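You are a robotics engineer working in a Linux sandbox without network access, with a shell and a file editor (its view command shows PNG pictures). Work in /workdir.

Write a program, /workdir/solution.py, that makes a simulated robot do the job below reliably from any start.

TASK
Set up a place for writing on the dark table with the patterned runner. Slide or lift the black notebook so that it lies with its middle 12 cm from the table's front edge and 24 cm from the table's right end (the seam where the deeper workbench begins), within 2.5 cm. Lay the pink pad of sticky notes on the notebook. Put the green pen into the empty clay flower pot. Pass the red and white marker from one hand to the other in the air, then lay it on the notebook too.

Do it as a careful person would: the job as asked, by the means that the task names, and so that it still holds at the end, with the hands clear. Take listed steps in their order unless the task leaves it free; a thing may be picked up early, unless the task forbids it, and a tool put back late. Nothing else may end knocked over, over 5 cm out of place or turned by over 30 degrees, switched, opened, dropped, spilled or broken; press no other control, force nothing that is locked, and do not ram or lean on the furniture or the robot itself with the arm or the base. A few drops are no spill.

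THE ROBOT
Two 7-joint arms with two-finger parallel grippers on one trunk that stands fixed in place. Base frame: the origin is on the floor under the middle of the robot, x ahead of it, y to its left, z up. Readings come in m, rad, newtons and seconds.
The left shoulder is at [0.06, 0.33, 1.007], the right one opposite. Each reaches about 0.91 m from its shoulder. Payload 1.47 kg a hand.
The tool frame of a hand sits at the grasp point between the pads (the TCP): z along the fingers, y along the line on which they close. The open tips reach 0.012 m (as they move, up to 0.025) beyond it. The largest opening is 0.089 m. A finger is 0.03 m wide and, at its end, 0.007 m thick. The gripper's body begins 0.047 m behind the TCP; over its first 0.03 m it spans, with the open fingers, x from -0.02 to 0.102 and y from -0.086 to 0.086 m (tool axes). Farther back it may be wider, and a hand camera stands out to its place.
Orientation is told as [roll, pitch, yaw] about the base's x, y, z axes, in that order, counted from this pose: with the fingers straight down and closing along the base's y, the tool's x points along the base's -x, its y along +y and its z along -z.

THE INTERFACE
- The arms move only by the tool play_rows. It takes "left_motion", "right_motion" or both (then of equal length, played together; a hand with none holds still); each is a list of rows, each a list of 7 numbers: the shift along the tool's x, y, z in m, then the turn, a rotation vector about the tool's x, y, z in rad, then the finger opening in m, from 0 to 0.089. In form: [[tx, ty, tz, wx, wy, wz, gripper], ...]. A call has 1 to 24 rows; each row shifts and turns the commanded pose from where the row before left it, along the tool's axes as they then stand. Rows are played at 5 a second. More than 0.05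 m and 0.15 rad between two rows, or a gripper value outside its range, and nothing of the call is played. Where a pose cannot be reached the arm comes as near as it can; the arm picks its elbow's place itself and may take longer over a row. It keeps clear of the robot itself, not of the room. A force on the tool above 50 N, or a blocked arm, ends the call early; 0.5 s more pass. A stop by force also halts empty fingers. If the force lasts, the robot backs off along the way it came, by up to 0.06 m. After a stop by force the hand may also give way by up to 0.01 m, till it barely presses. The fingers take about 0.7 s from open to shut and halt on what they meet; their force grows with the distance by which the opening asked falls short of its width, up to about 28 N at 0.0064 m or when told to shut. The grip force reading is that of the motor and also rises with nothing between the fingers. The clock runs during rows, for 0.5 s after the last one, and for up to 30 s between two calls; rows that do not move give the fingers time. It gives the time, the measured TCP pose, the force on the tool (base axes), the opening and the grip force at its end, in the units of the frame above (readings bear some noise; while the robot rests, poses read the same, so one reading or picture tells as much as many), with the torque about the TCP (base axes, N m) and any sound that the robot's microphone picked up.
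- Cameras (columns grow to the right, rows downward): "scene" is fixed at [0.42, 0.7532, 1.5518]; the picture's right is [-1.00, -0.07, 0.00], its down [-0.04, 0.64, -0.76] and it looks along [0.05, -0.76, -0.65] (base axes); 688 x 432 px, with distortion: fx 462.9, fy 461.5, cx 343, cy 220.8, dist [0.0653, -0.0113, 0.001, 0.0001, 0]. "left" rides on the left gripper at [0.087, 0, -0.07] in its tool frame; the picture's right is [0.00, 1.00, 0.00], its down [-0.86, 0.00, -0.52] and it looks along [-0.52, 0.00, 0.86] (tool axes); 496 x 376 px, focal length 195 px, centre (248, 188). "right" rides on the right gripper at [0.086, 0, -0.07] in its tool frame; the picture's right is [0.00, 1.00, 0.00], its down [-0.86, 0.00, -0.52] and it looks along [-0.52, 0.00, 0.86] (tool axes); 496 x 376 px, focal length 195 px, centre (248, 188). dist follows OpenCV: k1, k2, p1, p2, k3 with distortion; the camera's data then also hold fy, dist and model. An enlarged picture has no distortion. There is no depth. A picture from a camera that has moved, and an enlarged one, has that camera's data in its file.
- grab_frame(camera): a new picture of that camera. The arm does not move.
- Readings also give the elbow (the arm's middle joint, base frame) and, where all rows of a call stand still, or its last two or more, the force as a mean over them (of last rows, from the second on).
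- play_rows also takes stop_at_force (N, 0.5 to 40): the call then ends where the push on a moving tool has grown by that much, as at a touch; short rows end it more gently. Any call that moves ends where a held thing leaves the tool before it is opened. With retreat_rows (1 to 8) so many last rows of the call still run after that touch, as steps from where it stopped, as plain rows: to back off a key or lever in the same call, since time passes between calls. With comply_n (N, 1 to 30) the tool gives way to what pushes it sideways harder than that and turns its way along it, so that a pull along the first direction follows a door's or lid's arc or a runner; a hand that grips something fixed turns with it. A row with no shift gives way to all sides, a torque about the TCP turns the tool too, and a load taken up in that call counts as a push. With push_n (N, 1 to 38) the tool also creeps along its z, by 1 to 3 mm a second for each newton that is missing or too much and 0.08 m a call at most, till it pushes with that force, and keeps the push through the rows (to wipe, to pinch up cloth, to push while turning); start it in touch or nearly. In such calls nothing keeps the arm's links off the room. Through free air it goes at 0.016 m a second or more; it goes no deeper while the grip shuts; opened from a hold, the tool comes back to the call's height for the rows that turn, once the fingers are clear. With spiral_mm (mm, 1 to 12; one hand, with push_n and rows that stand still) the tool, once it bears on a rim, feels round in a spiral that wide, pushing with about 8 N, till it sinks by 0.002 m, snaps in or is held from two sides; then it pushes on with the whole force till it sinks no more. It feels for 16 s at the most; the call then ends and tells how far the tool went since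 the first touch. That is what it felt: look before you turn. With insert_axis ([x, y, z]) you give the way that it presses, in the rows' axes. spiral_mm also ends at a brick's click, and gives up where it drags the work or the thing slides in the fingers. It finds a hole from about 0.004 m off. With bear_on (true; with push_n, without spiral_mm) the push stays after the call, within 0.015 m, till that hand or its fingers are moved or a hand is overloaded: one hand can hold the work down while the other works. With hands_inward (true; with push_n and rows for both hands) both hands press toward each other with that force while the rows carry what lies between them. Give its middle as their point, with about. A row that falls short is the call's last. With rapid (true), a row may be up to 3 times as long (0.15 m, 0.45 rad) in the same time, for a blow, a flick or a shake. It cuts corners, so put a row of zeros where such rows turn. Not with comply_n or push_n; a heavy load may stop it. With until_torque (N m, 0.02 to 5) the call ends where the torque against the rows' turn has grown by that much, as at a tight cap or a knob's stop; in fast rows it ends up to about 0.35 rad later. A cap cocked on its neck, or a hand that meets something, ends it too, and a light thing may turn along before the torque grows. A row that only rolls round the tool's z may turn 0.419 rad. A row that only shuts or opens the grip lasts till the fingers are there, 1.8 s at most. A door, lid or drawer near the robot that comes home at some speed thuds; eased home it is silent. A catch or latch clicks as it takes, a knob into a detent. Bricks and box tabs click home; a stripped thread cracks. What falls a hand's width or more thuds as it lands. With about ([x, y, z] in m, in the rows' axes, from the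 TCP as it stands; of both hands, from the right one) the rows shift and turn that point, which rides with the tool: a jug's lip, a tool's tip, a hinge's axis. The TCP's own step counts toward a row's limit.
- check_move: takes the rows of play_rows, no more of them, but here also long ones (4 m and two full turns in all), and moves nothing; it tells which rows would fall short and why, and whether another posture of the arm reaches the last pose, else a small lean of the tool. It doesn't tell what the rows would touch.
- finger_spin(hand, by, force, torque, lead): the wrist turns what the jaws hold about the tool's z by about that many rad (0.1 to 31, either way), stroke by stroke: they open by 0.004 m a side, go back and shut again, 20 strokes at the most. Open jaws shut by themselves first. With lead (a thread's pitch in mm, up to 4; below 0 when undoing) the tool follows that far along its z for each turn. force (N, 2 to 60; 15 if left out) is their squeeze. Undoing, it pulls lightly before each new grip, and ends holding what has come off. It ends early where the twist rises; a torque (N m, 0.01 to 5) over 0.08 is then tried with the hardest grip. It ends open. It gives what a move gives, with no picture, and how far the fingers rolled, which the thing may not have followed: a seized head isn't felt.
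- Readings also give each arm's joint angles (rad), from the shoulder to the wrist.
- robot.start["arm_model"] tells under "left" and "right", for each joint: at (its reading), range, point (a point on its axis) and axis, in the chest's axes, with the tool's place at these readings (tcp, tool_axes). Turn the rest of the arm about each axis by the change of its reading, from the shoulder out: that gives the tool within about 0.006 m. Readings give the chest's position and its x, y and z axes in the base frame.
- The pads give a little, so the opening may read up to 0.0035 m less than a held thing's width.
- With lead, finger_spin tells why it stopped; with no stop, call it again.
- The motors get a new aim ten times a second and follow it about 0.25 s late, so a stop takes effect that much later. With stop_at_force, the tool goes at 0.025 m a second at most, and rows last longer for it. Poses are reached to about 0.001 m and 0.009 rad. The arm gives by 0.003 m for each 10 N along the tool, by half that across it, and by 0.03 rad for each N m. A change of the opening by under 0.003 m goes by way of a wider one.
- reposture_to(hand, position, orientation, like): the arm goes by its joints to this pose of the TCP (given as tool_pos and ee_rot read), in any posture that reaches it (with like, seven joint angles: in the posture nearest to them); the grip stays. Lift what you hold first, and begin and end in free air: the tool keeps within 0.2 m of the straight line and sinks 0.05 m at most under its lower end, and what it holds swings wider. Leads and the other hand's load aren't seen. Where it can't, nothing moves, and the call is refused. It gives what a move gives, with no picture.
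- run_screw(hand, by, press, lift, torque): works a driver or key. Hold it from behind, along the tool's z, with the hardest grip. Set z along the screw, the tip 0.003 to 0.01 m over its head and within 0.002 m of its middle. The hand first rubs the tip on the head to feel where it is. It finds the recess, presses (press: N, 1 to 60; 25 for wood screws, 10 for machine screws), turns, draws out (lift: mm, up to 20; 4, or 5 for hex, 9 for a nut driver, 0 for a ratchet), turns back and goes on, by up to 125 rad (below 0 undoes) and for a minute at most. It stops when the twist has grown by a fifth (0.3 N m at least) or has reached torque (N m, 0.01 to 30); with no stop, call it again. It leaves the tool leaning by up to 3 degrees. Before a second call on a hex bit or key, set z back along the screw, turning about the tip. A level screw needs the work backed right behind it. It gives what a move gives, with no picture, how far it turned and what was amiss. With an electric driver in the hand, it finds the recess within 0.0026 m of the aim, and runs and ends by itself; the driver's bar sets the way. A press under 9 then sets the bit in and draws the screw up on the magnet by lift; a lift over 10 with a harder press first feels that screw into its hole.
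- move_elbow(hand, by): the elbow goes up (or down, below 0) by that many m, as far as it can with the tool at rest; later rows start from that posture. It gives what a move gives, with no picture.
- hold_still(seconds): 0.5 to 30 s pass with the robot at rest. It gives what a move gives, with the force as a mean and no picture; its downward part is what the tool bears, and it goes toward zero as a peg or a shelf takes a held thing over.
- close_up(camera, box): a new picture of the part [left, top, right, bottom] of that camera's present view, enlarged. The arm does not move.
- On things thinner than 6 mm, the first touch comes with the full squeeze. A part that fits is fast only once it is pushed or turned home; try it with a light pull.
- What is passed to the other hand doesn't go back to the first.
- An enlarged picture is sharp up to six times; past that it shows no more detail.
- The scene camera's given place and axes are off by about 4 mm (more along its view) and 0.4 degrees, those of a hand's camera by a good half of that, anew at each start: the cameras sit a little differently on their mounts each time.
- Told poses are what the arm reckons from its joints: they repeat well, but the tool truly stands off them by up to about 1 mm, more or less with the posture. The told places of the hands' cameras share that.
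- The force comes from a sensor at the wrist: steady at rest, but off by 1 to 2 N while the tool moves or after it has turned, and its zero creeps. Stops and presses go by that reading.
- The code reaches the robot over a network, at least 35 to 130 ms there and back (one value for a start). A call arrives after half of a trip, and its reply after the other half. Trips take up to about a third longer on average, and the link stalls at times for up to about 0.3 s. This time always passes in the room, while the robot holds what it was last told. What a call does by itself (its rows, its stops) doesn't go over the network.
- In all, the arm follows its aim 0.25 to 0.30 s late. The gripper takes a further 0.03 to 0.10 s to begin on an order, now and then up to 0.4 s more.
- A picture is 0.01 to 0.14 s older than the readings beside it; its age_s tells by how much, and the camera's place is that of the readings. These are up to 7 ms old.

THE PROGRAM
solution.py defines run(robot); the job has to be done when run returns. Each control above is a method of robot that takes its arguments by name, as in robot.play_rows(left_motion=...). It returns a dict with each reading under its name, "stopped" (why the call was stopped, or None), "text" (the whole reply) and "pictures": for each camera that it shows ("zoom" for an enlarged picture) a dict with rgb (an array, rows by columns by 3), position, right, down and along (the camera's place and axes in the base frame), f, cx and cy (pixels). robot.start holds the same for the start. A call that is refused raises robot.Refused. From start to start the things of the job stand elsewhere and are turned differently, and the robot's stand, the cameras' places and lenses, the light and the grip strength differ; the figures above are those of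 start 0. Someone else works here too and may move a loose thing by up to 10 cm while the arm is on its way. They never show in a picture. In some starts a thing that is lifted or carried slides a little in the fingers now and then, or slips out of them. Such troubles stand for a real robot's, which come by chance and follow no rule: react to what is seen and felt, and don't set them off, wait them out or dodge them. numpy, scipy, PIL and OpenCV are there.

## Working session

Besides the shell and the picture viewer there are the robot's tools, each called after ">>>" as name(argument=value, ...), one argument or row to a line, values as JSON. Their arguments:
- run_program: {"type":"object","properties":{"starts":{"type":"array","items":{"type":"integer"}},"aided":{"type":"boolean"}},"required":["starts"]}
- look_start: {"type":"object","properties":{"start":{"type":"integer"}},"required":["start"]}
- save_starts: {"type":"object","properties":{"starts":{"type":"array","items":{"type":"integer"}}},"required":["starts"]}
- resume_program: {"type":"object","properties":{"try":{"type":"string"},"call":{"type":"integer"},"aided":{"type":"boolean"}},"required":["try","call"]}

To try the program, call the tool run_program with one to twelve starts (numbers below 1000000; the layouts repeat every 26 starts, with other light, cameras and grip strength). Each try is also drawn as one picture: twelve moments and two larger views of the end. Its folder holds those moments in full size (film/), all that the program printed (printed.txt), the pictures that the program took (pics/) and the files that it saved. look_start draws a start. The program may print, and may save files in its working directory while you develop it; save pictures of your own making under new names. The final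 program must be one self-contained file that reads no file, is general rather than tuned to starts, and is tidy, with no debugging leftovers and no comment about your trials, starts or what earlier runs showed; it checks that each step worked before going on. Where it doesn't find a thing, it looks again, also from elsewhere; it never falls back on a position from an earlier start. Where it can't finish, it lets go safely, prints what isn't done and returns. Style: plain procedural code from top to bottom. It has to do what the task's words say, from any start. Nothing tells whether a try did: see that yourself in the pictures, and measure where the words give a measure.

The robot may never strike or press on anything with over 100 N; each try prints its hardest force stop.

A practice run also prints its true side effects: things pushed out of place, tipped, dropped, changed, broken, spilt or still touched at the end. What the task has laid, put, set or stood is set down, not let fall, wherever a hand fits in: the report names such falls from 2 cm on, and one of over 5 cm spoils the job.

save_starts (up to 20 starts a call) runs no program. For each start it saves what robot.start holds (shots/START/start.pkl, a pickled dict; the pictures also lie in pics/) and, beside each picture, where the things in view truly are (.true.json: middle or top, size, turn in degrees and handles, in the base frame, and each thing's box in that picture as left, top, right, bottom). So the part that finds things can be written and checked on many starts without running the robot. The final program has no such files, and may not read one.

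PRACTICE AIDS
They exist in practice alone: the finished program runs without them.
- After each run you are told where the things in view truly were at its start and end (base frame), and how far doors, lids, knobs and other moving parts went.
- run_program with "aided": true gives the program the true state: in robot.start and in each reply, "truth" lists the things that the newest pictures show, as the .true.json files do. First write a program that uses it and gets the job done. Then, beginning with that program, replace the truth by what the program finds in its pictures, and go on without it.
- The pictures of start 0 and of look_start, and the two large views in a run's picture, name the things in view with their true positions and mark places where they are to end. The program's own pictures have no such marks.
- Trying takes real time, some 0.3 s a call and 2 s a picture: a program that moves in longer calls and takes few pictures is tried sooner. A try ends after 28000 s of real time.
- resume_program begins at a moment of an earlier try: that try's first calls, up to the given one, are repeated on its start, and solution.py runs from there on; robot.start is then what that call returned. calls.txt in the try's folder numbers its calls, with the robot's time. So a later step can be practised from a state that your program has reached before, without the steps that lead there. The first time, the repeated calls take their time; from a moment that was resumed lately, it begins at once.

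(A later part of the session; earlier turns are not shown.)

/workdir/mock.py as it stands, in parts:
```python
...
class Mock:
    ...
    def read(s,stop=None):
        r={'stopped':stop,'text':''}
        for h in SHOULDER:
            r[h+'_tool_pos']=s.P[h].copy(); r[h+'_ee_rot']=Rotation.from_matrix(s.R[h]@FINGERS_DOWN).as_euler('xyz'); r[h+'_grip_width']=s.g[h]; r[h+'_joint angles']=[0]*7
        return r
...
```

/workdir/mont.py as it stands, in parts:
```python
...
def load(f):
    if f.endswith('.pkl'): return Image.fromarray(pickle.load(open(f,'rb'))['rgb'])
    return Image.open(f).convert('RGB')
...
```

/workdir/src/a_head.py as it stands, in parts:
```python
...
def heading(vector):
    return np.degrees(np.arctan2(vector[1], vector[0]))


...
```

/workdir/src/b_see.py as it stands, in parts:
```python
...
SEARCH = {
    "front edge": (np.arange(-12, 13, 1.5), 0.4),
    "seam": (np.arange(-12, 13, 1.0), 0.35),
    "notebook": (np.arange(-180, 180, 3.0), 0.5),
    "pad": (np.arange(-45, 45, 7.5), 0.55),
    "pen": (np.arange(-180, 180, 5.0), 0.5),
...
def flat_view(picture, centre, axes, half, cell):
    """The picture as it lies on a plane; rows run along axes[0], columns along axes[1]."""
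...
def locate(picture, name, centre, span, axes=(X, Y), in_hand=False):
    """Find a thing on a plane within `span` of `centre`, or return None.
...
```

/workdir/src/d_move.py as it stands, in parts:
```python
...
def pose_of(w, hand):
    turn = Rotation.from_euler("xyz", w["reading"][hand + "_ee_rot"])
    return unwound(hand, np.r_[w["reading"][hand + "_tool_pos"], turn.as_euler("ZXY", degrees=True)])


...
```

```bash
cd /workdir; for s in 2 4 7 13 18 24; do echo == $s; grep -A5 -E 'stop_at_force.: 3' runs/009_start$s/log.txt | grep -E 'locate.*notebook' | cut -c1-170 | head -8; done; sed -n 112,130p runs/009_start2/log.txt | cut -c1-200; sed -n 415,465p runs/009_start13/log.txt | grep -E 'locate|snap|find|TRUE' | cut -c1-200
```

```text
== 2
  locate pic10 notebook [0.4990 0.0715 0.9170] (0.0400 0.0400) -> None
  locate pic12 notebook [0.4990 0.0715 0.9170] (0.0400 0.0400) -> None
  locate pic14 notebook [0.4990 0.0715 0.9170] (0.0400 0.0400) -> None
  locate pic16 notebook [0.4990 0.0715 0.9170] (0.0400 0.0400) -> None
  locate pic18 notebook [0.4990 0.0723 0.9170] (0.0400 0.0400) -> None
  locate pic20 notebook [0.4990 0.0715 0.9170] (0.0400 0.0400) -> None
  locate pic22 notebook [0.4998 0.0715 0.9170] (0.0400 0.0400) -> None
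== 4
  locate pic10 notebook [0.5515 0.1215 0.9170] (0.0400 0.0400) -> {notebook [0.5499 0.1183 0.9170] [1.0000 0.0000 0.0000] 0.5099}
  locate pic12 notebook [0.6235 -0.1325 0.9170] (0.0400 0.0400) -> None
  locate pic14 notebook [0.6235 -0.1325 0.9170] (0.0400 0.0400) -> None
  locate pic16 notebook [0.6235 -0.1325 0.9170] (0.0400 0.0400) -> None
  locate pic18 notebook [0.6235 -0.1325 0.9170] (0.0400 0.0400) -> None
  locate pic20 notebook [0.6227 -0.1325 0.9170] (0.0400 0.0400) -> None
  locate pic22 notebook [0.6235 -0.1325 0.9170] (0.0400 0.0400) -> None
  locate pic24 notebook [0.6235 -0.1325 0.9170] (0.0400 0.0400) -> None
== 7
  locate pic10 notebook [0.4509 0.0741 0.9170] (0.0400 0.0400) -> {notebook [0.4495 0.0763 0.9170] [1.0000 0.0000 0.0000] 0.5637}
  locate pic12 notebook [0.5219 -0.1782 0.9170] (0.0400 0.0400) -> None
  locate pic14 notebook [0.5219 -0.1782 0.9170] (0.0400 0.0400) -> {notebook [0.5197 -0.1798 0.9170] [0.9998 0.0188 0.0000] 0.5012}
  locate pic16 notebook [0.5241 -0.1940 0.9170] (0.0400 0.0400) -> None
  locate pic18 notebook [0.5241 -0.1940 0.9170] (0.0400 0.0400) -> None
== 13
  locate pic18 notebook [0.5507 0.1225 0.9170] (0.0400 0.0400) -> {notebook [0.5537 0.1217 0.9170] [1.0000 0.0000 0.0000] 0.5632}
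  locate pic20 notebook [0.5999 -0.1073 0.9170] (0.0400 0.0400) -> {notebook [0.5991 -0.1065 0.9170] [1.0000 0.0000 0.0000] 0.6453}
  locate pic22 notebook [0.6197 -0.1425 0.9170] (0.0400 0.0400) -> {notebook [0.6189 -0.1417 0.9170] [1.0000 0.0000 0.0000] 0.5936}
  locate pic24 notebook [0.6189 -0.1425 0.9170] (0.0400 0.0400) -> {notebook [0.6189 -0.1425 0.9170] [1.0000 0.0084 0.0000] 0.5838}
  locate pic26 notebook [0.6197 -0.1431 0.9170] (0.0400 0.0400) -> {notebook [0.6189 -0.1431 0.9170] [1.0000 0.0000 0.0000] 0.5831}
== 18
  locate pic18 notebook [0.4996 0.1207 0.9170] (0.0400 0.0400) -> None
  locate pic20 notebook [0.5018 0.1215 0.9170] (0.0400 0.0400) -> None
  locate pic22 notebook [0.5018 0.1207 0.9170] (0.0400 0.0400) -> None
  locate pic24 notebook [0.5018 0.1207 0.9170] (0.0400 0.0400) -> None
  locate pic26 notebook [0.5018 0.1207 0.9170] (0.0400 0.0400) -> None
  locate pic28 notebook [0.5018 0.1215 0.9170] (0.0400 0.0400) -> None
  locate pic30 notebook [0.5018 0.1215 0.9170] (0.0400 0.0400) -> None
== 24
  locate pic10 notebook [0.5519 0.1209 0.9170] (0.0400 0.0400) -> {notebook [0.5527 0.1201 0.9170] [1.0000 -0.0084 0.0000] 0.5525}
  locate pic12 notebook [0.6240 -0.1262 0.9170] (0.0400 0.0400) -> {notebook [0.6224 -0.1254 0.9170] [1.0000 0.0084 0.0000] 0.5608}
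  locate pic14 notebook [0.6232 -0.1442 0.9170] (0.0400 0.0400) -> None
  locate pic16 notebook [0.6240 -0.1434 0.9170] (0.0400 0.0400) -> {notebook [0.6224 -0.1442 0.9170] [1.0000 0.0000 0.0000] 0.5301}
  locate pic18 notebook [0.6240 -0.1448 0.9170] (0.0400 0.0400) -> {notebook [0.6224 -0.1440 0.9170] [1.0000 0.0000 0.0000] 0.5175}
  locate pic9 pot [0.6504 -0.0425 0.9990] (0.2200 0.5200) -> None
  -> {notebook [0.4990 0.0715 0.9170] [1.0000 -0.0084 0.0000] 0.7993 0.9000}
draw_notebook 
  park  left
  travel  right [0.4990 0.0715 0.9700 180 0 0]
    glide  right arr 0.0400
      #35 t 53.3 [0.4988, 0.0708, 0.9688] w 0.0747 F [2.0, -2.1, -0.7] q [0.5, 0.4, 0.3, 1.5, -0.2, 1.3, 0.8] 
      -> False
  glide  right ([0.4990 0.0715 0.9270 180 0 0]) 0.0040 {'stop_at_force': 3}
    #36 t 56.1 [0.4985, 0.0715, 0.936] w 0.0747 F [0.1, -0.6, 1.2] q [0.5, 0.5, 0.3, 1.5, -0.2, 1.2, 0.9] stopped in row 11 (right hand): the force on the tool changed by as much as
    -> True
  snap right 10
  locate pic10 notebook [0.4990 0.0715 0.9170] (0.0400 0.0400) -> None
  withdraw  right {'up': 0.05}
    glide  right arr 0.0200
      #38 t 60.2 [0.4981, 0.0715, 0.9866] w 0.0747 F [0.1, 0.1, -0.1] q [0.5, 0.4, 0.3, 1.4, -0.1, 1.3, 0.8] 
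      -> False
!! draw_notebook RuntimeError('the notebook is no longer where it was')
find  notebook right
  locate pic27 pad [0.7015 0.0091 0.9080] (0.2200 0.5200) -> None
  locate pic27 pad [0.7015 0.0091 0.9260] (0.2200 0.5200) -> None
  locate pic27 pen [0.5831 0.3023 0.9050] (0.0400 0.0400) -> None
  locate pic27 pen [0.7015 0.0091 0.9050] (0.2200 0.5200) -> None
  locate pic27 pen [0.7015 0.0091 0.9230] (0.2200 0.5200) -> None
  locate pic27 marker [0.7819 -0.1491 0.9090] (0.0400 0.0400) -> {marker [0.7767 -0.1513 0.9090] [-0.9157 -0.4019 0.0000] 0.6150}
  locate pic27 marker [0.7015 0.0091 0.9090] (0.2200 0.5200) -> {marker [0.7767 -0.1513 0.9090] [-0.9157 -0.4019 0.0000] 0.6150}
  locate pic27 marker [0.7015 0.0091 0.9270] (0.2200 0.5200) -> None
  locate pic27 pot [0.7037 0.0683 0.9990] (0.0400 0.0400) -> {pot [0.7067 0.0683 0.9990] [1.0000 0.0000 0.0000] 0.4930}
  locate pic27 pot [0.7015 0.0091 0.9990] (0.2200 0.5200) -> None
find  notebook right
  snap right 28
  locate pic28 notebook [0.6195 -0.1439 0.9170] (0.0400 0.0400) -> {notebook [0.6203 -0.1431 0.9170] [1.0000 0.0000 0.0000] 0.7924}
  locate pic28 pad [0.9137 -0.3395 0.9080] (0.0400 0.0400) -> None
  locate pic28 pad [0.7015 0.0091 0.9080] (0.2200 0.5200) -> None
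  locate pic28 pad [0.7015 0.0091 0.9260] (0.2200 0.5200) -> None
  locate pic28 pen [0.5831 0.3023 0.9050] (0.0400 0.0400) -> None
  locate pic28 pen [0.7015 0.0091 0.9050] (0.2200 0.5200) -> None
  locate pic28 pen [0.7015 0.0091 0.9230] (0.2200 0.5200) -> None
  locate pic28 marker [0.7819 -0.1491 0.9090] (0.0400 0.0400) -> {marker [0.7775 -0.1505 0.9090] [-0.9157 -0.4019 0.0000] 0.6086}
  locate pic28 marker [0.7015 0.0091 0.9090] (0.2200 0.5200) -> {marker [0.7775 -0.1505 0.9090] [-0.9157 -0.4019 0.0000] 0.6087}
  locate pic28 marker [0.7015 0.0091 0.9270] (0.2200 0.5200) -> None
  locate pic28 pot [0.7037 0.0683 0.9990] (0.0400 0.0400) -> {pot [0.7075 0.0691 0.9990] [1.0000 0.0000 0.0000] 0.4911}
  locate pic28 pot [0.7015 0.0091 0.9990] (0.2200 0.5200) -> None
find  pad
  snap right 29
  locate pic29 pad [0.9137 -0.3395 0.9080] (0.0400 0.0400) -> {pad [0.9205 -0.3447 0.9080] [1.0000 0.0000 0.0000] 0.5689}
  locate pic29 pen [0.5831 0.3023 0.9050] (0.0400 0.0400) -> None
  locate pic29 pen [0.7015 0.0091 0.9050] (0.2200 0.5200) -> None
  locate pic29 pen [0.7015 0.0091 0.9230] (0.2200 0.5200) -> None
  locate pic29 marker [0.7819 -0.1491 0.9090] (0.0400 0.0400) -> {marker [0.7789 -0.1483 0.9090] [-0.9157 -0.4019 0.0000] 0.9226}
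  locate pic29 pot [0.7037 0.0683 0.9990] (0.0400 0.0400) -> None
  locate pic29 pot [0.7015 0.0091 0.9990] (0.2200 0.5200) -> None
find  notebook right
```

```bash
cd /workdir; ./L 009_start7 325,378 170
```

```text
 -> {notebook [.524 -.194 .917] [1.0000 .008 .000] .785 .900}
find pad
 park right
 travel right [.360 -.420 1.2000 180 0 0]
 #87 t 148.6 [.360,-.420,1.1996] w .088 F [0.5,0.4,0.3] q [-0.4,-0.4,0.1,1.8,0.0,1.8,-0.3] 
 travel left [.541 .204 1.1045 240 0 20]
 #89 t 151.7 [.540,.205,1.1042] w .088 F [0.8,4.5,-2.7] q [-0.1,0.0,0.5,1.7,-0.4,1.4,1.5] 
 -> {pad [.568 .250 .908] [.866 -.500 .000] .975 .900}
pick_up left {pad [.568 .250 .908] [.866 -.500 .000] .975 .900}
 park right
 choose_grip left {pad [.568 .250 .908] [.866 -.500 .000] .975 .900} (.000) -> (.000 90 0 0 .089)
 travel left [.568 .250 .963 60 0 0]
 #92 t 158.8 [.565,.244,.978] w .088 F [0.8,3.1,-2.0] q [-0.1,0.1,0.3,1.8,0.0,1.2,-1.6] 
 #93 t 159.9 [.569,.249,.963] w .088 F [0.6,2.8,-1.5] q [-0.1,0.2,0.3,1.9,-0.0,1.1,-1.9] 
 glide left ([.568 .249 .942 61 0 0]) .008
 #95 t 161.3 [.568,.249,0.942] w .088 F [0.8,2.4,-1.5] q [-0.1,0.2,0.3,1.9,-0.1,1.1,-1.9] 
 glide left ([.568 .249 .918 61 0 0]) .004 {'stop_at_force': 4}
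 #96 t 163.1 [.569,.249,.917] w .088 F [-0.3,-0.2,0.1] q [-0.1,0.2,0.3,1.9,-0.1,1.0,-1.9] 
 take_hold left {pad [.568 .249 .908] [.876 -.481 .000] .973 .900}
 set_fingers left .062 3
 #97 t 164.7 [.569,.249,.918] w 0.076 F [-0.3,0.5,2.2] q [-0.1,0.2,0.3,1.9,-0.1,1.0,-1.9] 
 #98 t 165.9 [.568,.249,.952] w 0.076 F [0.0,-0.3,-0.9] q [-0.1,0.2,0.3,1.9,-0.0,1.1,-1.9] 
 TRUE pad [0.569,0.25,0.939] -29.0 1 INHAND [-1 0 3]
lay_down left (([.504 -.249 .917] 45.4800 4.5500)) .918 (notebook)
 travel left [.518 -.144 .968 90 0 -0]
 TRUE pad [0.569,0.25,0.939] -29.0 0 
 #101 t 171.5 [.511,-.087,1.0983] w .062 F [1.0,0.9,-1.1] q [0.6,0.7,0.4,0.8,-0.2,1.8,-0.8] stop 24: the held thing left the tool; the commanded 
 TRUE pad [0.535,-0.072,0.918] 7.0 20 INHAND [-16 -23 169]
 !! glide RuntimeError('the pad is not in the left hand')
 !! travel RuntimeError('the pad is not in the left hand')
!! lay_down RuntimeError('the pad is not in the left hand')
find notebook right
 park left
```

```bash
cd /workdir; export OMP_NUM_THREADS=1 OPENBLAS_NUM_THREADS=1; ls runs/008_start4 | grep -v pkl; cat runs/008_start4/printed.txt | head; cat > t10.py <<'E'
# notebook seen from touching
import sys,pickle,glob,time
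exec(''.join(open('src/'+f).read() for f in('a_head.py','b_see.py','c_plan.py','d_move.py','e_look.py')))
for k in SEARCH: SEARCH[k]=(SEARCH[k][0],-9)
for d in sys.argv[1:]:
    out=[]
    for f in sorted(glob.glob(d+'/p[0-9]*.pkl'))[8:]:
        p=pickle.load(open(f,'rb'))
        if 'dist' in p or p['position'][2]>1.02 or len(out)>3: continue
        T=p['truth']['black notebook']; c=np.array(T['centre'])+[0,0,.008]
        if np.linalg.norm((pose_of(p,'right')[:3]-c)[:2])>.1: continue
        r=locate(p,'notebook',c+[0.003,-0.002,0],(0.04,0.04)); e=np.linalg.norm(r['middle']-c)*1000; a=(heading(r['along'])-T['yaw']+180)%360-180
        fs=[]
        for dd in ([.07,0,0],[0,.07,0],[0,-.07,0],[-.07,0,0]):
            q=locate(p,'notebook',c+dd,(0.04,0.04)); fs.append('%.2f/%.0f'%(q['score'],np.linalg.norm(q['middle']-c-dd)*1000))
        out.append('%s:%.2f/%.0f/%.0f [%s]'%(f[-6:-4],r['score'],e,a,' '.join(fs)))
    print(d,*out,sep='\n  ')
E
python3 t10.py runs/009_start*; python3 - <<'E'
import pickle,cv2,numpy as np
I=[pickle.load(open(f,'rb'))['rgb'] for f in('runs/009_start2/p010.pkl','runs/009_start18/p018.pkl','runs/009_start13/p029.pkl','runs/009_start7/p024.pkl')]
cv2.imwrite('/tmp/a.png',np.vstack([np.hstack(I[:2]),np.hstack(I[2:])])[...,::-1])
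E
```

```text
calls.txt
film
film.png
log.txt
pics
printed.txt
solution.py
Trying again to lay the pad on the notebook: the pad is not in the left hand
Trying again to put the pen into the pot: the pen is no longer where it was
Trying again to put the pen into the pot: the pen is not in the left hand
Trying again to lay the pad on the notebook: it does not look done
Trying again to lay the pad on the notebook: the pad is no longer where it was
Trying again to lay the pad on the notebook: the pad is not in the left hand
Trying again to lay the pad on the notebook: it does not look done
Trying again to pass the marker over and lay it on the notebook: the left hand finds no clear way
runs/009_start13
  18:0.56/4/0 [0.31/36 0.41/20 0.40/26 0.23/48]
  20:0.64/2/0 [0.19/55 0.39/33 0.44/32 0.32/39]
  22:0.59/1/0 [0.20/45 0.40/12 0.46/8 0.32/29]
  24:0.59/1/0 [0.20/47 0.39/12 0.47/8 0.31/28]
runs/009_start18
  18:0.46/5/0 [0.29/41 0.37/19 0.34/25 0.18/41]
  20:0.43/6/-0 [0.31/38 0.35/18 0.33/28 0.17/47]
  22:0.43/6/-1 [0.28/40 0.35/19 0.33/25 0.13/43]
  24:0.43/5/0 [0.30/40 0.35/16 0.33/24 0.17/43]
runs/009_start2
  10:0.27/33/0 [0.13/50 0.30/6 0.34/26 0.35/24]
  12:0.29/30/1 [0.14/50 0.31/6 0.36/4 0.36/23]
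  14:0.31/33/0 [0.13/50 0.34/5 0.36/25 0.36/24]
  16:0.28/29/-66 [0.13/50 0.32/5 0.33/25 0.35/25]
runs/009_start24
  10:0.55/3/-0 [0.38/43 0.37/13 0.36/31 0.31/19]
  12:0.57/2/-1 [0.16/55 0.37/36 0.44/8 0.27/37]
  14:0.49/2/0 [0.17/55 0.37/16 0.43/11 0.23/40]
  16:0.53/2/0 [0.15/53 0.39/16 0.44/8 0.26/39]
runs/009_start4
  10:0.52/3/0 [0.17/52 0.38/25 0.38/14 0.32/41]
  12:0.46/4/-0 [0.16/51 0.39/18 0.45/4 0.29/35]
  14:0.44/15/-0 [0.16/52 0.38/9 0.45/4 0.30/34]
  16:0.45/9/0 [0.16/54 0.40/17 0.45/8 0.28/36]
runs/009_start7
  10:0.56/5/0 [0.17/34 0.38/40 0.39/3 0.39/16]
  12:0.48/17/-0 [0.20/55 0.39/12 0.46/6 0.43/36]
  14:0.47/16/0 [0.19/54 0.39/11 0.46/7 0.44/35]
  16:0.46/34/0 [0.18/53 0.41/10 0.49/13 0.43/34]Traceback (most recent call last):
  File "<stdin>", line 3, in <module>
    return _nx.concatenate(arrs, 1, dtype=dtype, casting=casting)
           ~~~~~~~~~~~~~~~^^^^^^^^^^^^^^^^^^^^^^^^^^^^^^^^^^^^^^^
ValueError: all the input array dimensions except for the concatenation axis must match exactly, but along dimension 0, the array at index 0 has size 376 and the array at index 1 has size 432
```

View /tmp/a.png

```text
The path /tmp/a.png does not exist. Please provide a valid path.
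```

```bash
cd /workdir; cat > t11.py <<'E'
import sys,pickle,glob,time
exec(''.join(open('src/'+f).read() for f in('a_head.py','b_see.py','c_plan.py','d_move.py','e_look.py')))
rows=[]
for d,n in (('2',10),('18',18),('7',16)):
    r=[]
    for k in (n-1,n):
        p=pickle.load(open('runs/009_start%s/p%03d.pkl'%(d,k),'rb'))
        c=np.array(p['truth']['black notebook']['centre'])+[0,0,.008]
        rgb,ins=flat_view(p,c,(-X,-Y),(187,200),0.0008)
        r.append(np.pad((rgb*ins[...,None]*255).astype(np.uint8),((0,1),(0,0),(0,0))))
    rows.append(np.hstack(r+[p['rgb']]))
cv2.imwrite('/tmp/a.png',np.vstack(rows)[...,::-1])
E
python3 t11.py
```

```text
(no output)
```

View /tmp/a.png

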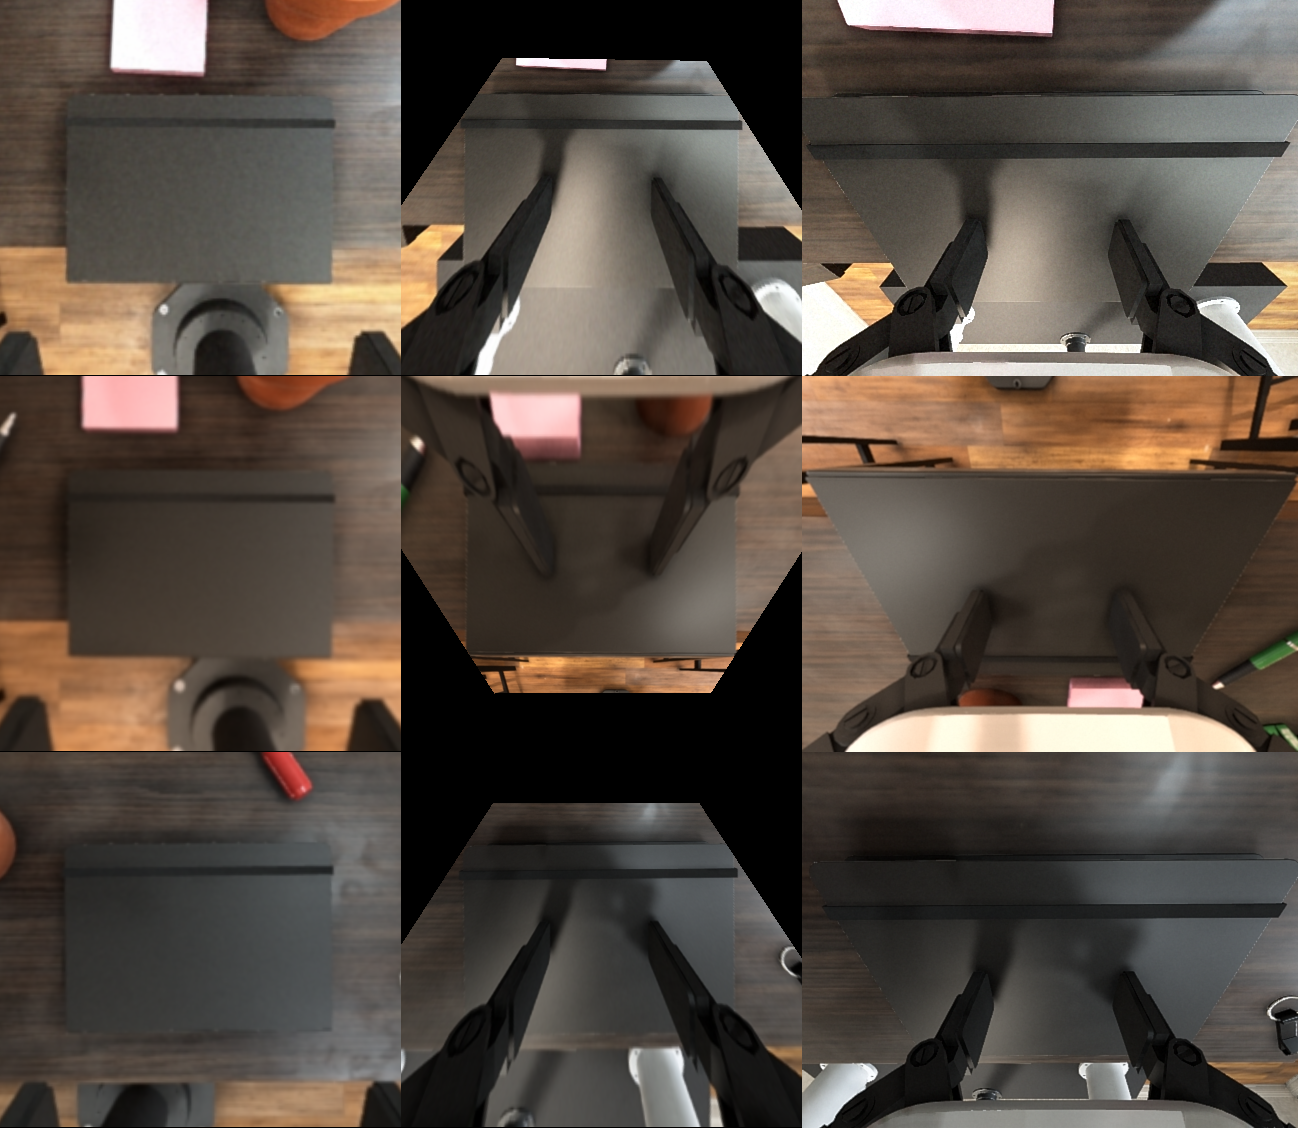

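```bash
cd /workdir; grep -n "locate.* pad .*-> {" runs/009_start13/log.txt | head -8 | cut -c1-170; grep -n "locate.* pad .*-> {" runs/009_start7/log.txt | tail -2| cut -c1-170; grep -m5 TRUE runs/009_start7/log.txt; python3 - <<'E'
import pickle,cv2,numpy as np
I=[cv2.resize(pickle.load(open(f,'rb'))['rgb'],(620,470)) for f in('runs/009_start13/p029.pkl','runs/009_start7/p030.pkl')]
cv2.imwrite('/tmp/a.png',np.hstack(I)[...,::-1])
E
ls runs/009_start24/film
```

```text
182:  locate picNone pad [0.7015 0.0091 0.9080] (0.2200 0.5200) -> {pad [0.7083 0.1809 0.9080] [1.0000 0.0000 0.0000] 0.9757}
183:  locate picNone pad [0.7015 0.0091 0.9260] (0.2200 0.5200) -> {pad [0.7135 0.1875 0.9260] [1.0000 0.0000 0.0000] 0.9615}
184:  locate pic8 pad [0.7083 0.1809 0.9080] (0.0400 0.0400) -> {pad [0.6993 0.1809 0.9080] [1.0000 0.0000 0.0000] 0.9753}
206:  locate pic17 pad [0.6993 0.1809 0.9080] (0.0400 0.0400) -> {pad [0.6955 0.1809 0.9080] [1.0000 0.0000 0.0000] 0.9255}
207:  locate pic17 pad [0.7015 0.0091 0.9080] (0.2200 0.5200) -> {pad [0.6955 0.1809 0.9080] [1.0000 0.0000 0.0000] 0.9255}
208:  locate pic17 pad [0.7015 0.0091 0.9260] (0.2200 0.5200) -> {pad [0.6857 0.1771 0.9260] [1.0000 0.0000 0.0000] 0.8376}
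250:  locate pic19 pad [0.7015 0.0091 0.9080] (0.2200 0.5200) -> {pad [0.9137 -0.3395 0.9080] [1.0000 0.0000 0.0000] 0.6043}
251:  locate pic19 pad [0.7015 0.0091 0.9260] (0.2200 0.5200) -> {pad [0.8889 -0.3229 0.9260] [0.9965 -0.0837 0.0000] 0.6143}
619:  locate pic36 pad [0.5365 -0.0663 0.9080] (0.0400 0.0400) -> {pad [0.5357 -0.0715 0.9080] [0.9914 0.1305 0.0000] 0.9661}
620:  locate pic36 pad [0.5365 -0.0663 0.9260] (0.0400 0.0400) -> {pad [0.5357 -0.0709 0.9260] [0.9914 0.1305 0.0000] 0.9479}
      TRUE notebook [0.45, 0.071, 0.909] 0.0 0 
      TRUE pad [0.57, 0.25, 0.905] -29.0 0 
      TRUE pen [0.425, 0.278, 0.905] 91.0 0 
      TRUE pot [0.601, -0.006, 0.95] 99.0 0 
      TRUE marker [0.694, -0.242, 0.909] -146.0 0 
00_0s.png
01_19s.png
02_47s.png
03_68s.png
04_86s.png
05_108s.png
06_133s.png
07_165s.png
08_201s.png
09_239s.png
10_301s.png
11_353s.png
```

View /tmp/a.png

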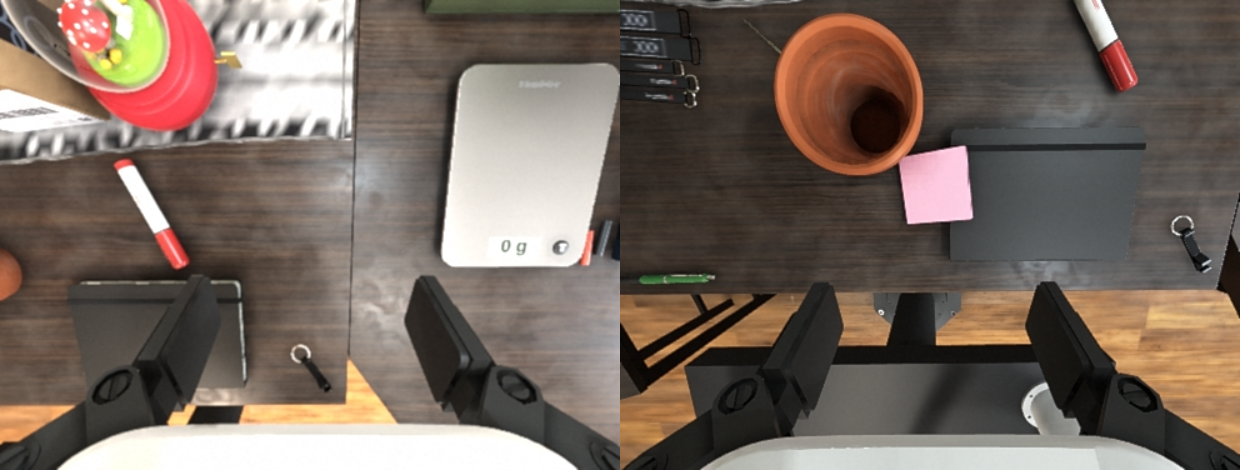

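View /workdir/runs/009_start24/film.png

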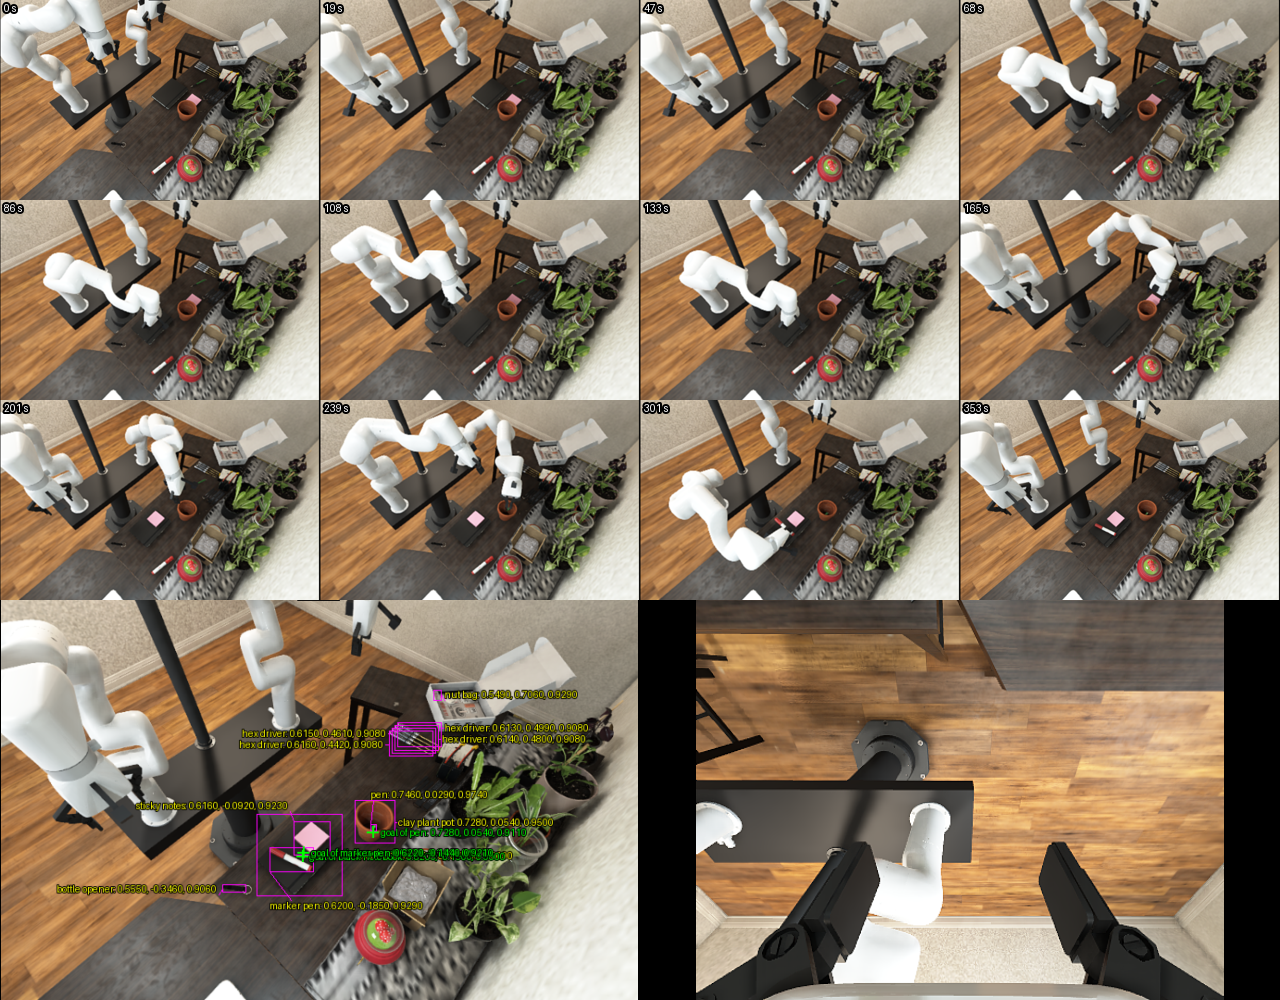

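```bash
cd /workdir; grep -n "stand_pen\|pass_marker\|^ *lay_down" runs/009_start24/log.txt | cut -c1-60; ./L 009_start24 478,552 175; grep -n "locate.*pot.*-> {" runs/009_start24/log.txt | sed -n '8,14p' | cut -c1-150
```

```text
388:lay_down  left (([0.6032 -0.1998 0.9170] 45.0000 4.5500)
647:pass_marker  right
685:lay_down  left (([0.6232 -0.1056 0.9170] 30.0000 2.6000)
 choose_grip left {pen [.640 .324 .905] [-.302 -.953 .000] .933 .900} (-.042 .040) -> (-.042 0 0 7 .032)
 travel left [.652 .361 .972 252 0 7]
 #129 t 209.2 [.652,.361,.971] w .088 F [0.5,0.0,0.2] q [-0.4,0.4,0.4,1.5,-0.3,1.2,1.4] 
 glide left ([.652 .360 .951 252 0 7]) .008
 #131 t 210.7 [.652,.359,.950] w .031 F [0.4,-0.4,0.5] q [-0.4,0.4,0.4,1.6,-0.3,1.2,1.4] 
 glide left ([.652 .360 .927 252 0 7]) .004 {'stop_at_force': 4}
 #132 t 212.6 [.653,.360,0.927] w .031 F [0.3,0.3,0.2] q [-0.4,0.4,0.4,1.6,-0.3,1.1,1.4] 
 take_hold left {pen [.640 .322 .905] [-.302 -.953 .000] .676 .900}
 set_fingers left .000 3
 #133 t 214.9 [.652,.360,.927] w 0.01 F [-0.4,0.7,2.5] q [-0.4,0.4,0.4,1.6,-0.3,1.1,1.4] 
 TRUE pen [0.64,0.325,0.907] -107.0 41 
 #134 t 216.1 [.652,.360,.961] w 0.01 F [0.2,0.5,-0.5] q [-0.3,0.4,0.4,1.5,-0.3,1.2,1.4] 
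 TRUE pen [0.64,0.325,0.942] -107.0 41 INHAND [ 2 -2 -3]
travel left [.732 .046 1.1327 120 0 72]
 TRUE pen [0.64,0.325,0.941] -107.0 41 
 #137 t 221.8 [.696,0.186,1.1729] w 0.01 F [0.7,0.6,0.3] q [-0.3,0.1,0.6,1.7,-0.4,0.7,0.5] 
 TRUE pen [0.678,0.188,1.134] 179.0 53 INHAND [ 1 -2 -2]
 #138 t 225.4 [.732,.046,1.1322] w 0.01 F [0.6,0.9,1.0] q [-0.7,0.9,1.4,1.6,0.2,0.3,-1.1] 
 TRUE pen [0.734,0.045,1.089] 120.0 72 INHAND [ 1 -1 -2]
travel right [.516 .015 1.2051 80 -20 -20]
 TRUE pen [0.734,0.045,1.089] 120.0 72 
 #140 t 231.3 [.516,.013,1.2026] w .088 F [-0.4,0.4,-1.1] q [-0.0,-0.0,0.7,1.6,0.0,1.1,2.3] 
TRUE pen [0.734,0.045,1.089] 120.0 72 
has_slid left pic27 -> True
travel left [.743 .033 1.1653 120 0 72]
 #143 t 232.6 [.743,0.033,1.1653] w 0.01 F [0.8,0.7,0.4] q [-0.6,0.8,1.3,1.5,0.2,0.3,-1.0] 
 TRUE pen [0.745,0.031,1.122] 120.0 72 INHAND [38 -1 3]
travel right [.519 .016 1.2051 80 -20 -20]
 TRUE pen [0.744,0.031,1.122] 120.0 72 
 #145 t 233.6 [.518,.017,1.2042] w .088 F [-0.5,0.8,-0.9] q [-0.0,-0.0,0.7,1.5,-0.0,1.1,2.3] 
TRUE pen [0.745,0.032,1.122] 120.0 72 
has_slid left pic28 -> False
glide left ([.743 .033 1.0423 120 0 72]) .004 {'stop_at_force': 3}
 #147 t 239.3 [.742,.034,1.0694] w 0.01 F [0.7,0.0,0.2] q [-0.6,1.0,1.3,1.7,0.2,0.2,-1.2] 
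 TRUE pen [0.743,0.033,1.026] 120.0 71 INHAND [41 0 -2]
 #148 t 241.3 [.742,.035,1.0413] w 0.01 F [-0.8,0.0,0.0] q [-0.6,1.0,1.3,1.7,0.1,0.1,-1.2] 
 TRUE pen [0.743,0.034,0.998] 120.0 71 INHAND [41 0 -2]
withdraw left {'up': 0.002}
 #150 t 242.2 [.742,.035,1.0439] w 0.01 F [-0.6,0.1,0.2] q [-0.6,1.0,1.3,1.7,0.1,0.1,-1.2] 
 TRUE pen [0.743,0.034,1.001] 120.0 71 INHAND [41 0 -2]
let_go left
 set_fingers left .032 5
 #151 t 244.5 [.742,0.035,1.0439] w .031 F [-0.3,0.0,0.2] q [-0.6,1.0,1.3,1.7,0.1,0.1,-1.2] 
 TRUE pen [0.746,0.029,0.974] 120.0 69 MOVED [ 3 -5 -27] turn 0
 -> {pen [.737 .043 .961] .956 [-.510 .860 .000]}
withdraw left {'back': 0.03,'up': 0.015}
 #152 t 245.9 [.727,.059,1.0686] w .031 F [-0.4,-0.1,0.4] q [-0.7,1.0,1.4,1.8,0.2,0.2,-1.2] 
448:  locate pic24 pot [0.7303 0.0533 0.9990] (0.0400 0.0400) -> {pot [0.7281 0.0533 0.9990] [1.0000 0.0000 0.0000] 0.9482}
514:locate pic27 pot [0.7281 0.0533 0.9990] (0.0400 0.0400) -> {pot [0.7311 0.0541 0.9990] [1.0000 0.0000 0.0000] 0.8523}
529:locate pic28 pot [0.7311 0.0541 0.9990] (0.0400 0.0400) -> {pot [0.7303 0.0541 0.9990] [1.0000 0.0000 0.0000] 0.8567}
539:locate pic29 pot [0.7311 0.0541 0.9990] (0.0400 0.0400) -> {pot [0.7319 0.0549 0.9990] [1.0000 0.0000 0.0000] 0.5683}
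598:  locate pic31 pot [0.7319 0.0549 0.9990] (0.0400 0.0400) -> {pot [0.7273 0.0541 0.9990] [1.0000 0.0000 0.0000] 0.8794}
745:  locate pic36 pot [0.7273 0.0541 0.9990] (0.0400 0.0400) -> {pot [0.7281 0.0533 0.9990] [1.0000 0.0000 0.0000] 0.8981}
```

```bash
cd /workdir; ./L 009_start24 640,715 175
```

```text
 set_fingers right .004 3
 #177 t 293.9 [.810,-.296,.930] w .016 F [0.2,-0.2,0.3] q [0.1,1.0,-0.2,0.8,0.2,1.2,1.7] 
 TRUE marker [0.824,-0.259,0.909] 78.0 3 
 #178 t 295.5 [.800,-0.298,.965] w .016 F [-0.3,0.0,0.1] q [0.1,0.9,-0.2,0.8,0.2,1.2,1.7] 
 TRUE marker [0.814,-0.26,0.944] 79.0 3 INHAND [ 2 -1 -1]
pass_marker right
 travel right [.675 -.219 1.0312 180 -50 -7]
 #180 t 300.5 [0.675,-.218,1.0317] w .016 F [-0.9,0.0,0.6] q [-0.3,0.7,0.3,1.1,0.6,1.6,-0.2] 
 TRUE marker [0.636,-0.199,1.019] 179.0 35 INHAND [ 4 -3 1]
 travel left [.609 -.129 1.0781 180 50 0]
 #182 t 305.6 [.610,-.127,1.0782] w .088 F [-1.3,0.4,-0.9] q [0.2,0.5,0.4,1.3,0.6,0.9,0.2] 
 has_slid right pic34 -> False
 glide left ([.611 -.164 1.0504 182 50 -1]) .012
 #184 t 307.4 [.611,-.164,1.0495] w .049 F [-1.1,-0.1,-1.0] q [0.3,0.6,0.4,1.3,0.6,0.9,0.3] 
 glide left ([.611 -.190 1.0279 182 50 -1]) .004 {'stop_at_force': 5}
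 #185 t 310.7 [.611,-.190,1.0271] w .049 F [0.1,0.2,0.3] q [0.3,0.7,0.4,1.2,0.6,0.8,0.3] 
 take_hold left {marker [.635 -.202 1.0179] [-.999 -.011 .014]}
 set_fingers left .004 3
 #186 t 312.5 [.611,-.190,1.027] w .018 F [-0.1,0.4,0.2] q [0.3,0.7,0.4,1.2,0.6,0.8,0.3] 
 TRUE marker [0.636,-0.199,1.019] 180.0 35 INHAND [ 1 -3 2]
 let_go right
 set_fingers right .038 5
 #187 t 314.7 [.675,-.219,1.0316] w .038 F [-1.0,-0.1,0.3] q [-0.3,0.7,0.3,1.1,0.6,1.6,-0.2] 
 TRUE marker [0.636,-0.199,1.019] 180.0 35 INHAND [ 0 0 -3]
 -> {marker [.635 -.202 1.0181] 1.0091 [-.999 -.011 .000]}
 withdraw right {'back': 0.09}
 #188 t 316.9 [.671,-.288,1.0885] w .038 F [-1.0,0.0,0.2] q [-0.4,0.8,0.3,0.8,0.6,1.8,-0.1] 
 park right
 travel right [.360 -.420 1.2000 180 0 0]
 #190 t 320.4 [.360,-.419,1.2007] w .038 F [-0.2,-0.1,1.3] q [-0.5,-0.4,0.1,1.8,0.1,1.8,-0.4] 
 TRUE marker [0.636,-0.2,1.019] 180.0 35 INHAND [ 0 0 -3]
lay_down left (([.623 -.105 .917] 3.000 2.6000)) .918 (notebook)
 travel left [.591 -.181 .976 195 15 -0]
 #192 t 322.9 [.591,-.180,.977] w .017 F [0.7,-0.1,-0.4] q [0.7,0.9,0.0,0.8,0.1,1.3,1.0] 
 TRUE marker [0.616,-0.177,0.966] -165.0 70 INHAND [ 0 0 -3]
 glide left ([.598 -.188 .933 195 15 -0]) .004 {'stop_at_force': 3}
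 #193 t 325.5 [.596,-.186,.946] w .017 F [-0.2,-0.6,0.6] q [0.7,0.9,0.0,0.8,0.1,1.2,1.0] stop 10: the force on the tool changed by as much as 
 TRUE marker [0.621,-0.183,0.935] -166.0 70 INHAND [ 0 0 -2]
 -> True
 glide left ([.598 -.188 .941 195 15 -0]) .004 {'stop_at_force': 9}
 #194 t 326.7 [.598,-.187,0.946] w .017 F [-2.6,1.6,6.1] q [0.7,1.0,0.0,0.7,0.1,1.3,1.0] 
 TRUE marker [0.623,-0.184,0.935] -166.0 70 INHAND [ 0 0 -3]
 withdraw left {'up': 0.001}
 #195 t 327.5 [.595,-.185,.946] w .017 F [2.1,-1.3,4.1] q [0.7,0.9,0.0,0.8,0.1,1.2,1.0] 
 TRUE marker [0.62,-0.182,0.935] -166.0 70 INHAND [ 0 0 -3]
 let_go left
 set_fingers left .038 5
 #196 t 330.2 [.594,-.185,0.947] w .038 F [0.2,-0.2,2.0] q [0.7,0.9,0.0,0.8,0.1,1.2,1.0] 
 TRUE marker [0.62,-0.185,0.929] -165.0 90 MOVED [ 0 -3 -6] turn 1
 -> {marker [.620 -.182 .932] .923 [-.965 -.261 .000]}
 withdraw left {'back': 0.05}
 #197 t 331.9 [.591,-.172,.990] w .038 F [0.0,0.2,0.6] q [0.7,0.9,0.0,0.7,0.1,1.3,1.0] 
find notebook right
 park left
 travel left [.360 .420 1.2000 195 0 0]
```

```bash
cd /workdir; grep -n "has_slid\|in_hand" runs/009_start{13,24}/log.txt | cut -c1-260; python3 - <<'E'
import pickle,cv2,numpy as np
I=[cv2.resize(pickle.load(open(f,'rb'))['rgb'][20:260,100:400],None,fx=2,fy=2,interpolation=cv2.INTER_CUBIC) for f in('runs/009_start24/p027.pkl','runs/009_start24/p029.pkl')]
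cv2.imwrite('/tmp/a.png',np.hstack(I)[...,::-1])
E
```

```text
runs/009_start13/log.txt:709:  locate pic41 pen [0.7086 0.0565 1.0874] (0.0300 0.0450) ([-0.2044 0.3683 -0.9070] [0.4567 -0.7836 -0.4211]) {'in_hand': True} -> {pen [0.7084 0.0568 1.0866] [-0.1980 0.3573 -0.9128] 0.3441}
runs/009_start13/log.txt:710:has_slid  left pic41 -> False
runs/009_start13/log.txt:834:    locate pic47 marker [0.6314 -0.2012 1.0169] (0.0300 0.0450) ([-0.9656 -0.2601 -0.0036] [-0.1968 0.7392 -0.6441]) {'in_hand': True} -> {marker [0.6274 -0.2010 1.0158] [-0.9695 -0.2446 -0.0170] 0.5730}
runs/009_start13/log.txt:835:  has_slid  right pic47 -> False
runs/009_start24/log.txt:515:  locate pic27 pen [0.7342 0.0434 1.0871] (0.0300 0.0450) ([-0.2087 0.3585 -0.9099] [0.4533 -0.7889 -0.4149]) {'in_hand': True} -> {pen [0.7266 0.0565 1.0539] [-0.2151 0.3695 -0.9040] 0.3601}
runs/009_start24/log.txt:516:has_slid  left pic27 -> True
runs/009_start24/log.txt:530:  locate pic28 pen [0.7374 0.0428 1.0868] (0.0300 0.0450) ([-0.2146 0.3687 -0.9044] [0.4506 -0.7842 -0.4266]) {'in_hand': True} -> {pen [0.7384 0.0410 1.0823] [-0.1680 0.2876 -0.9429] 0.3212}
runs/009_start24/log.txt:531:has_slid  left pic28 -> False
runs/009_start24/log.txt:658:    locate pic34 marker [0.6327 -0.2015 1.0174] (0.0300 0.0450) ([-1.0000 0.0044 0.0005] [0.0030 0.7657 -0.6432]) {'in_hand': True} -> {marker [0.6357 -0.2021 1.0179] [-0.9998 -0.0117 0.0140] 0.5945}
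runs/009_start24/log.txt:659:  has_slid  right pic34 -> False
```

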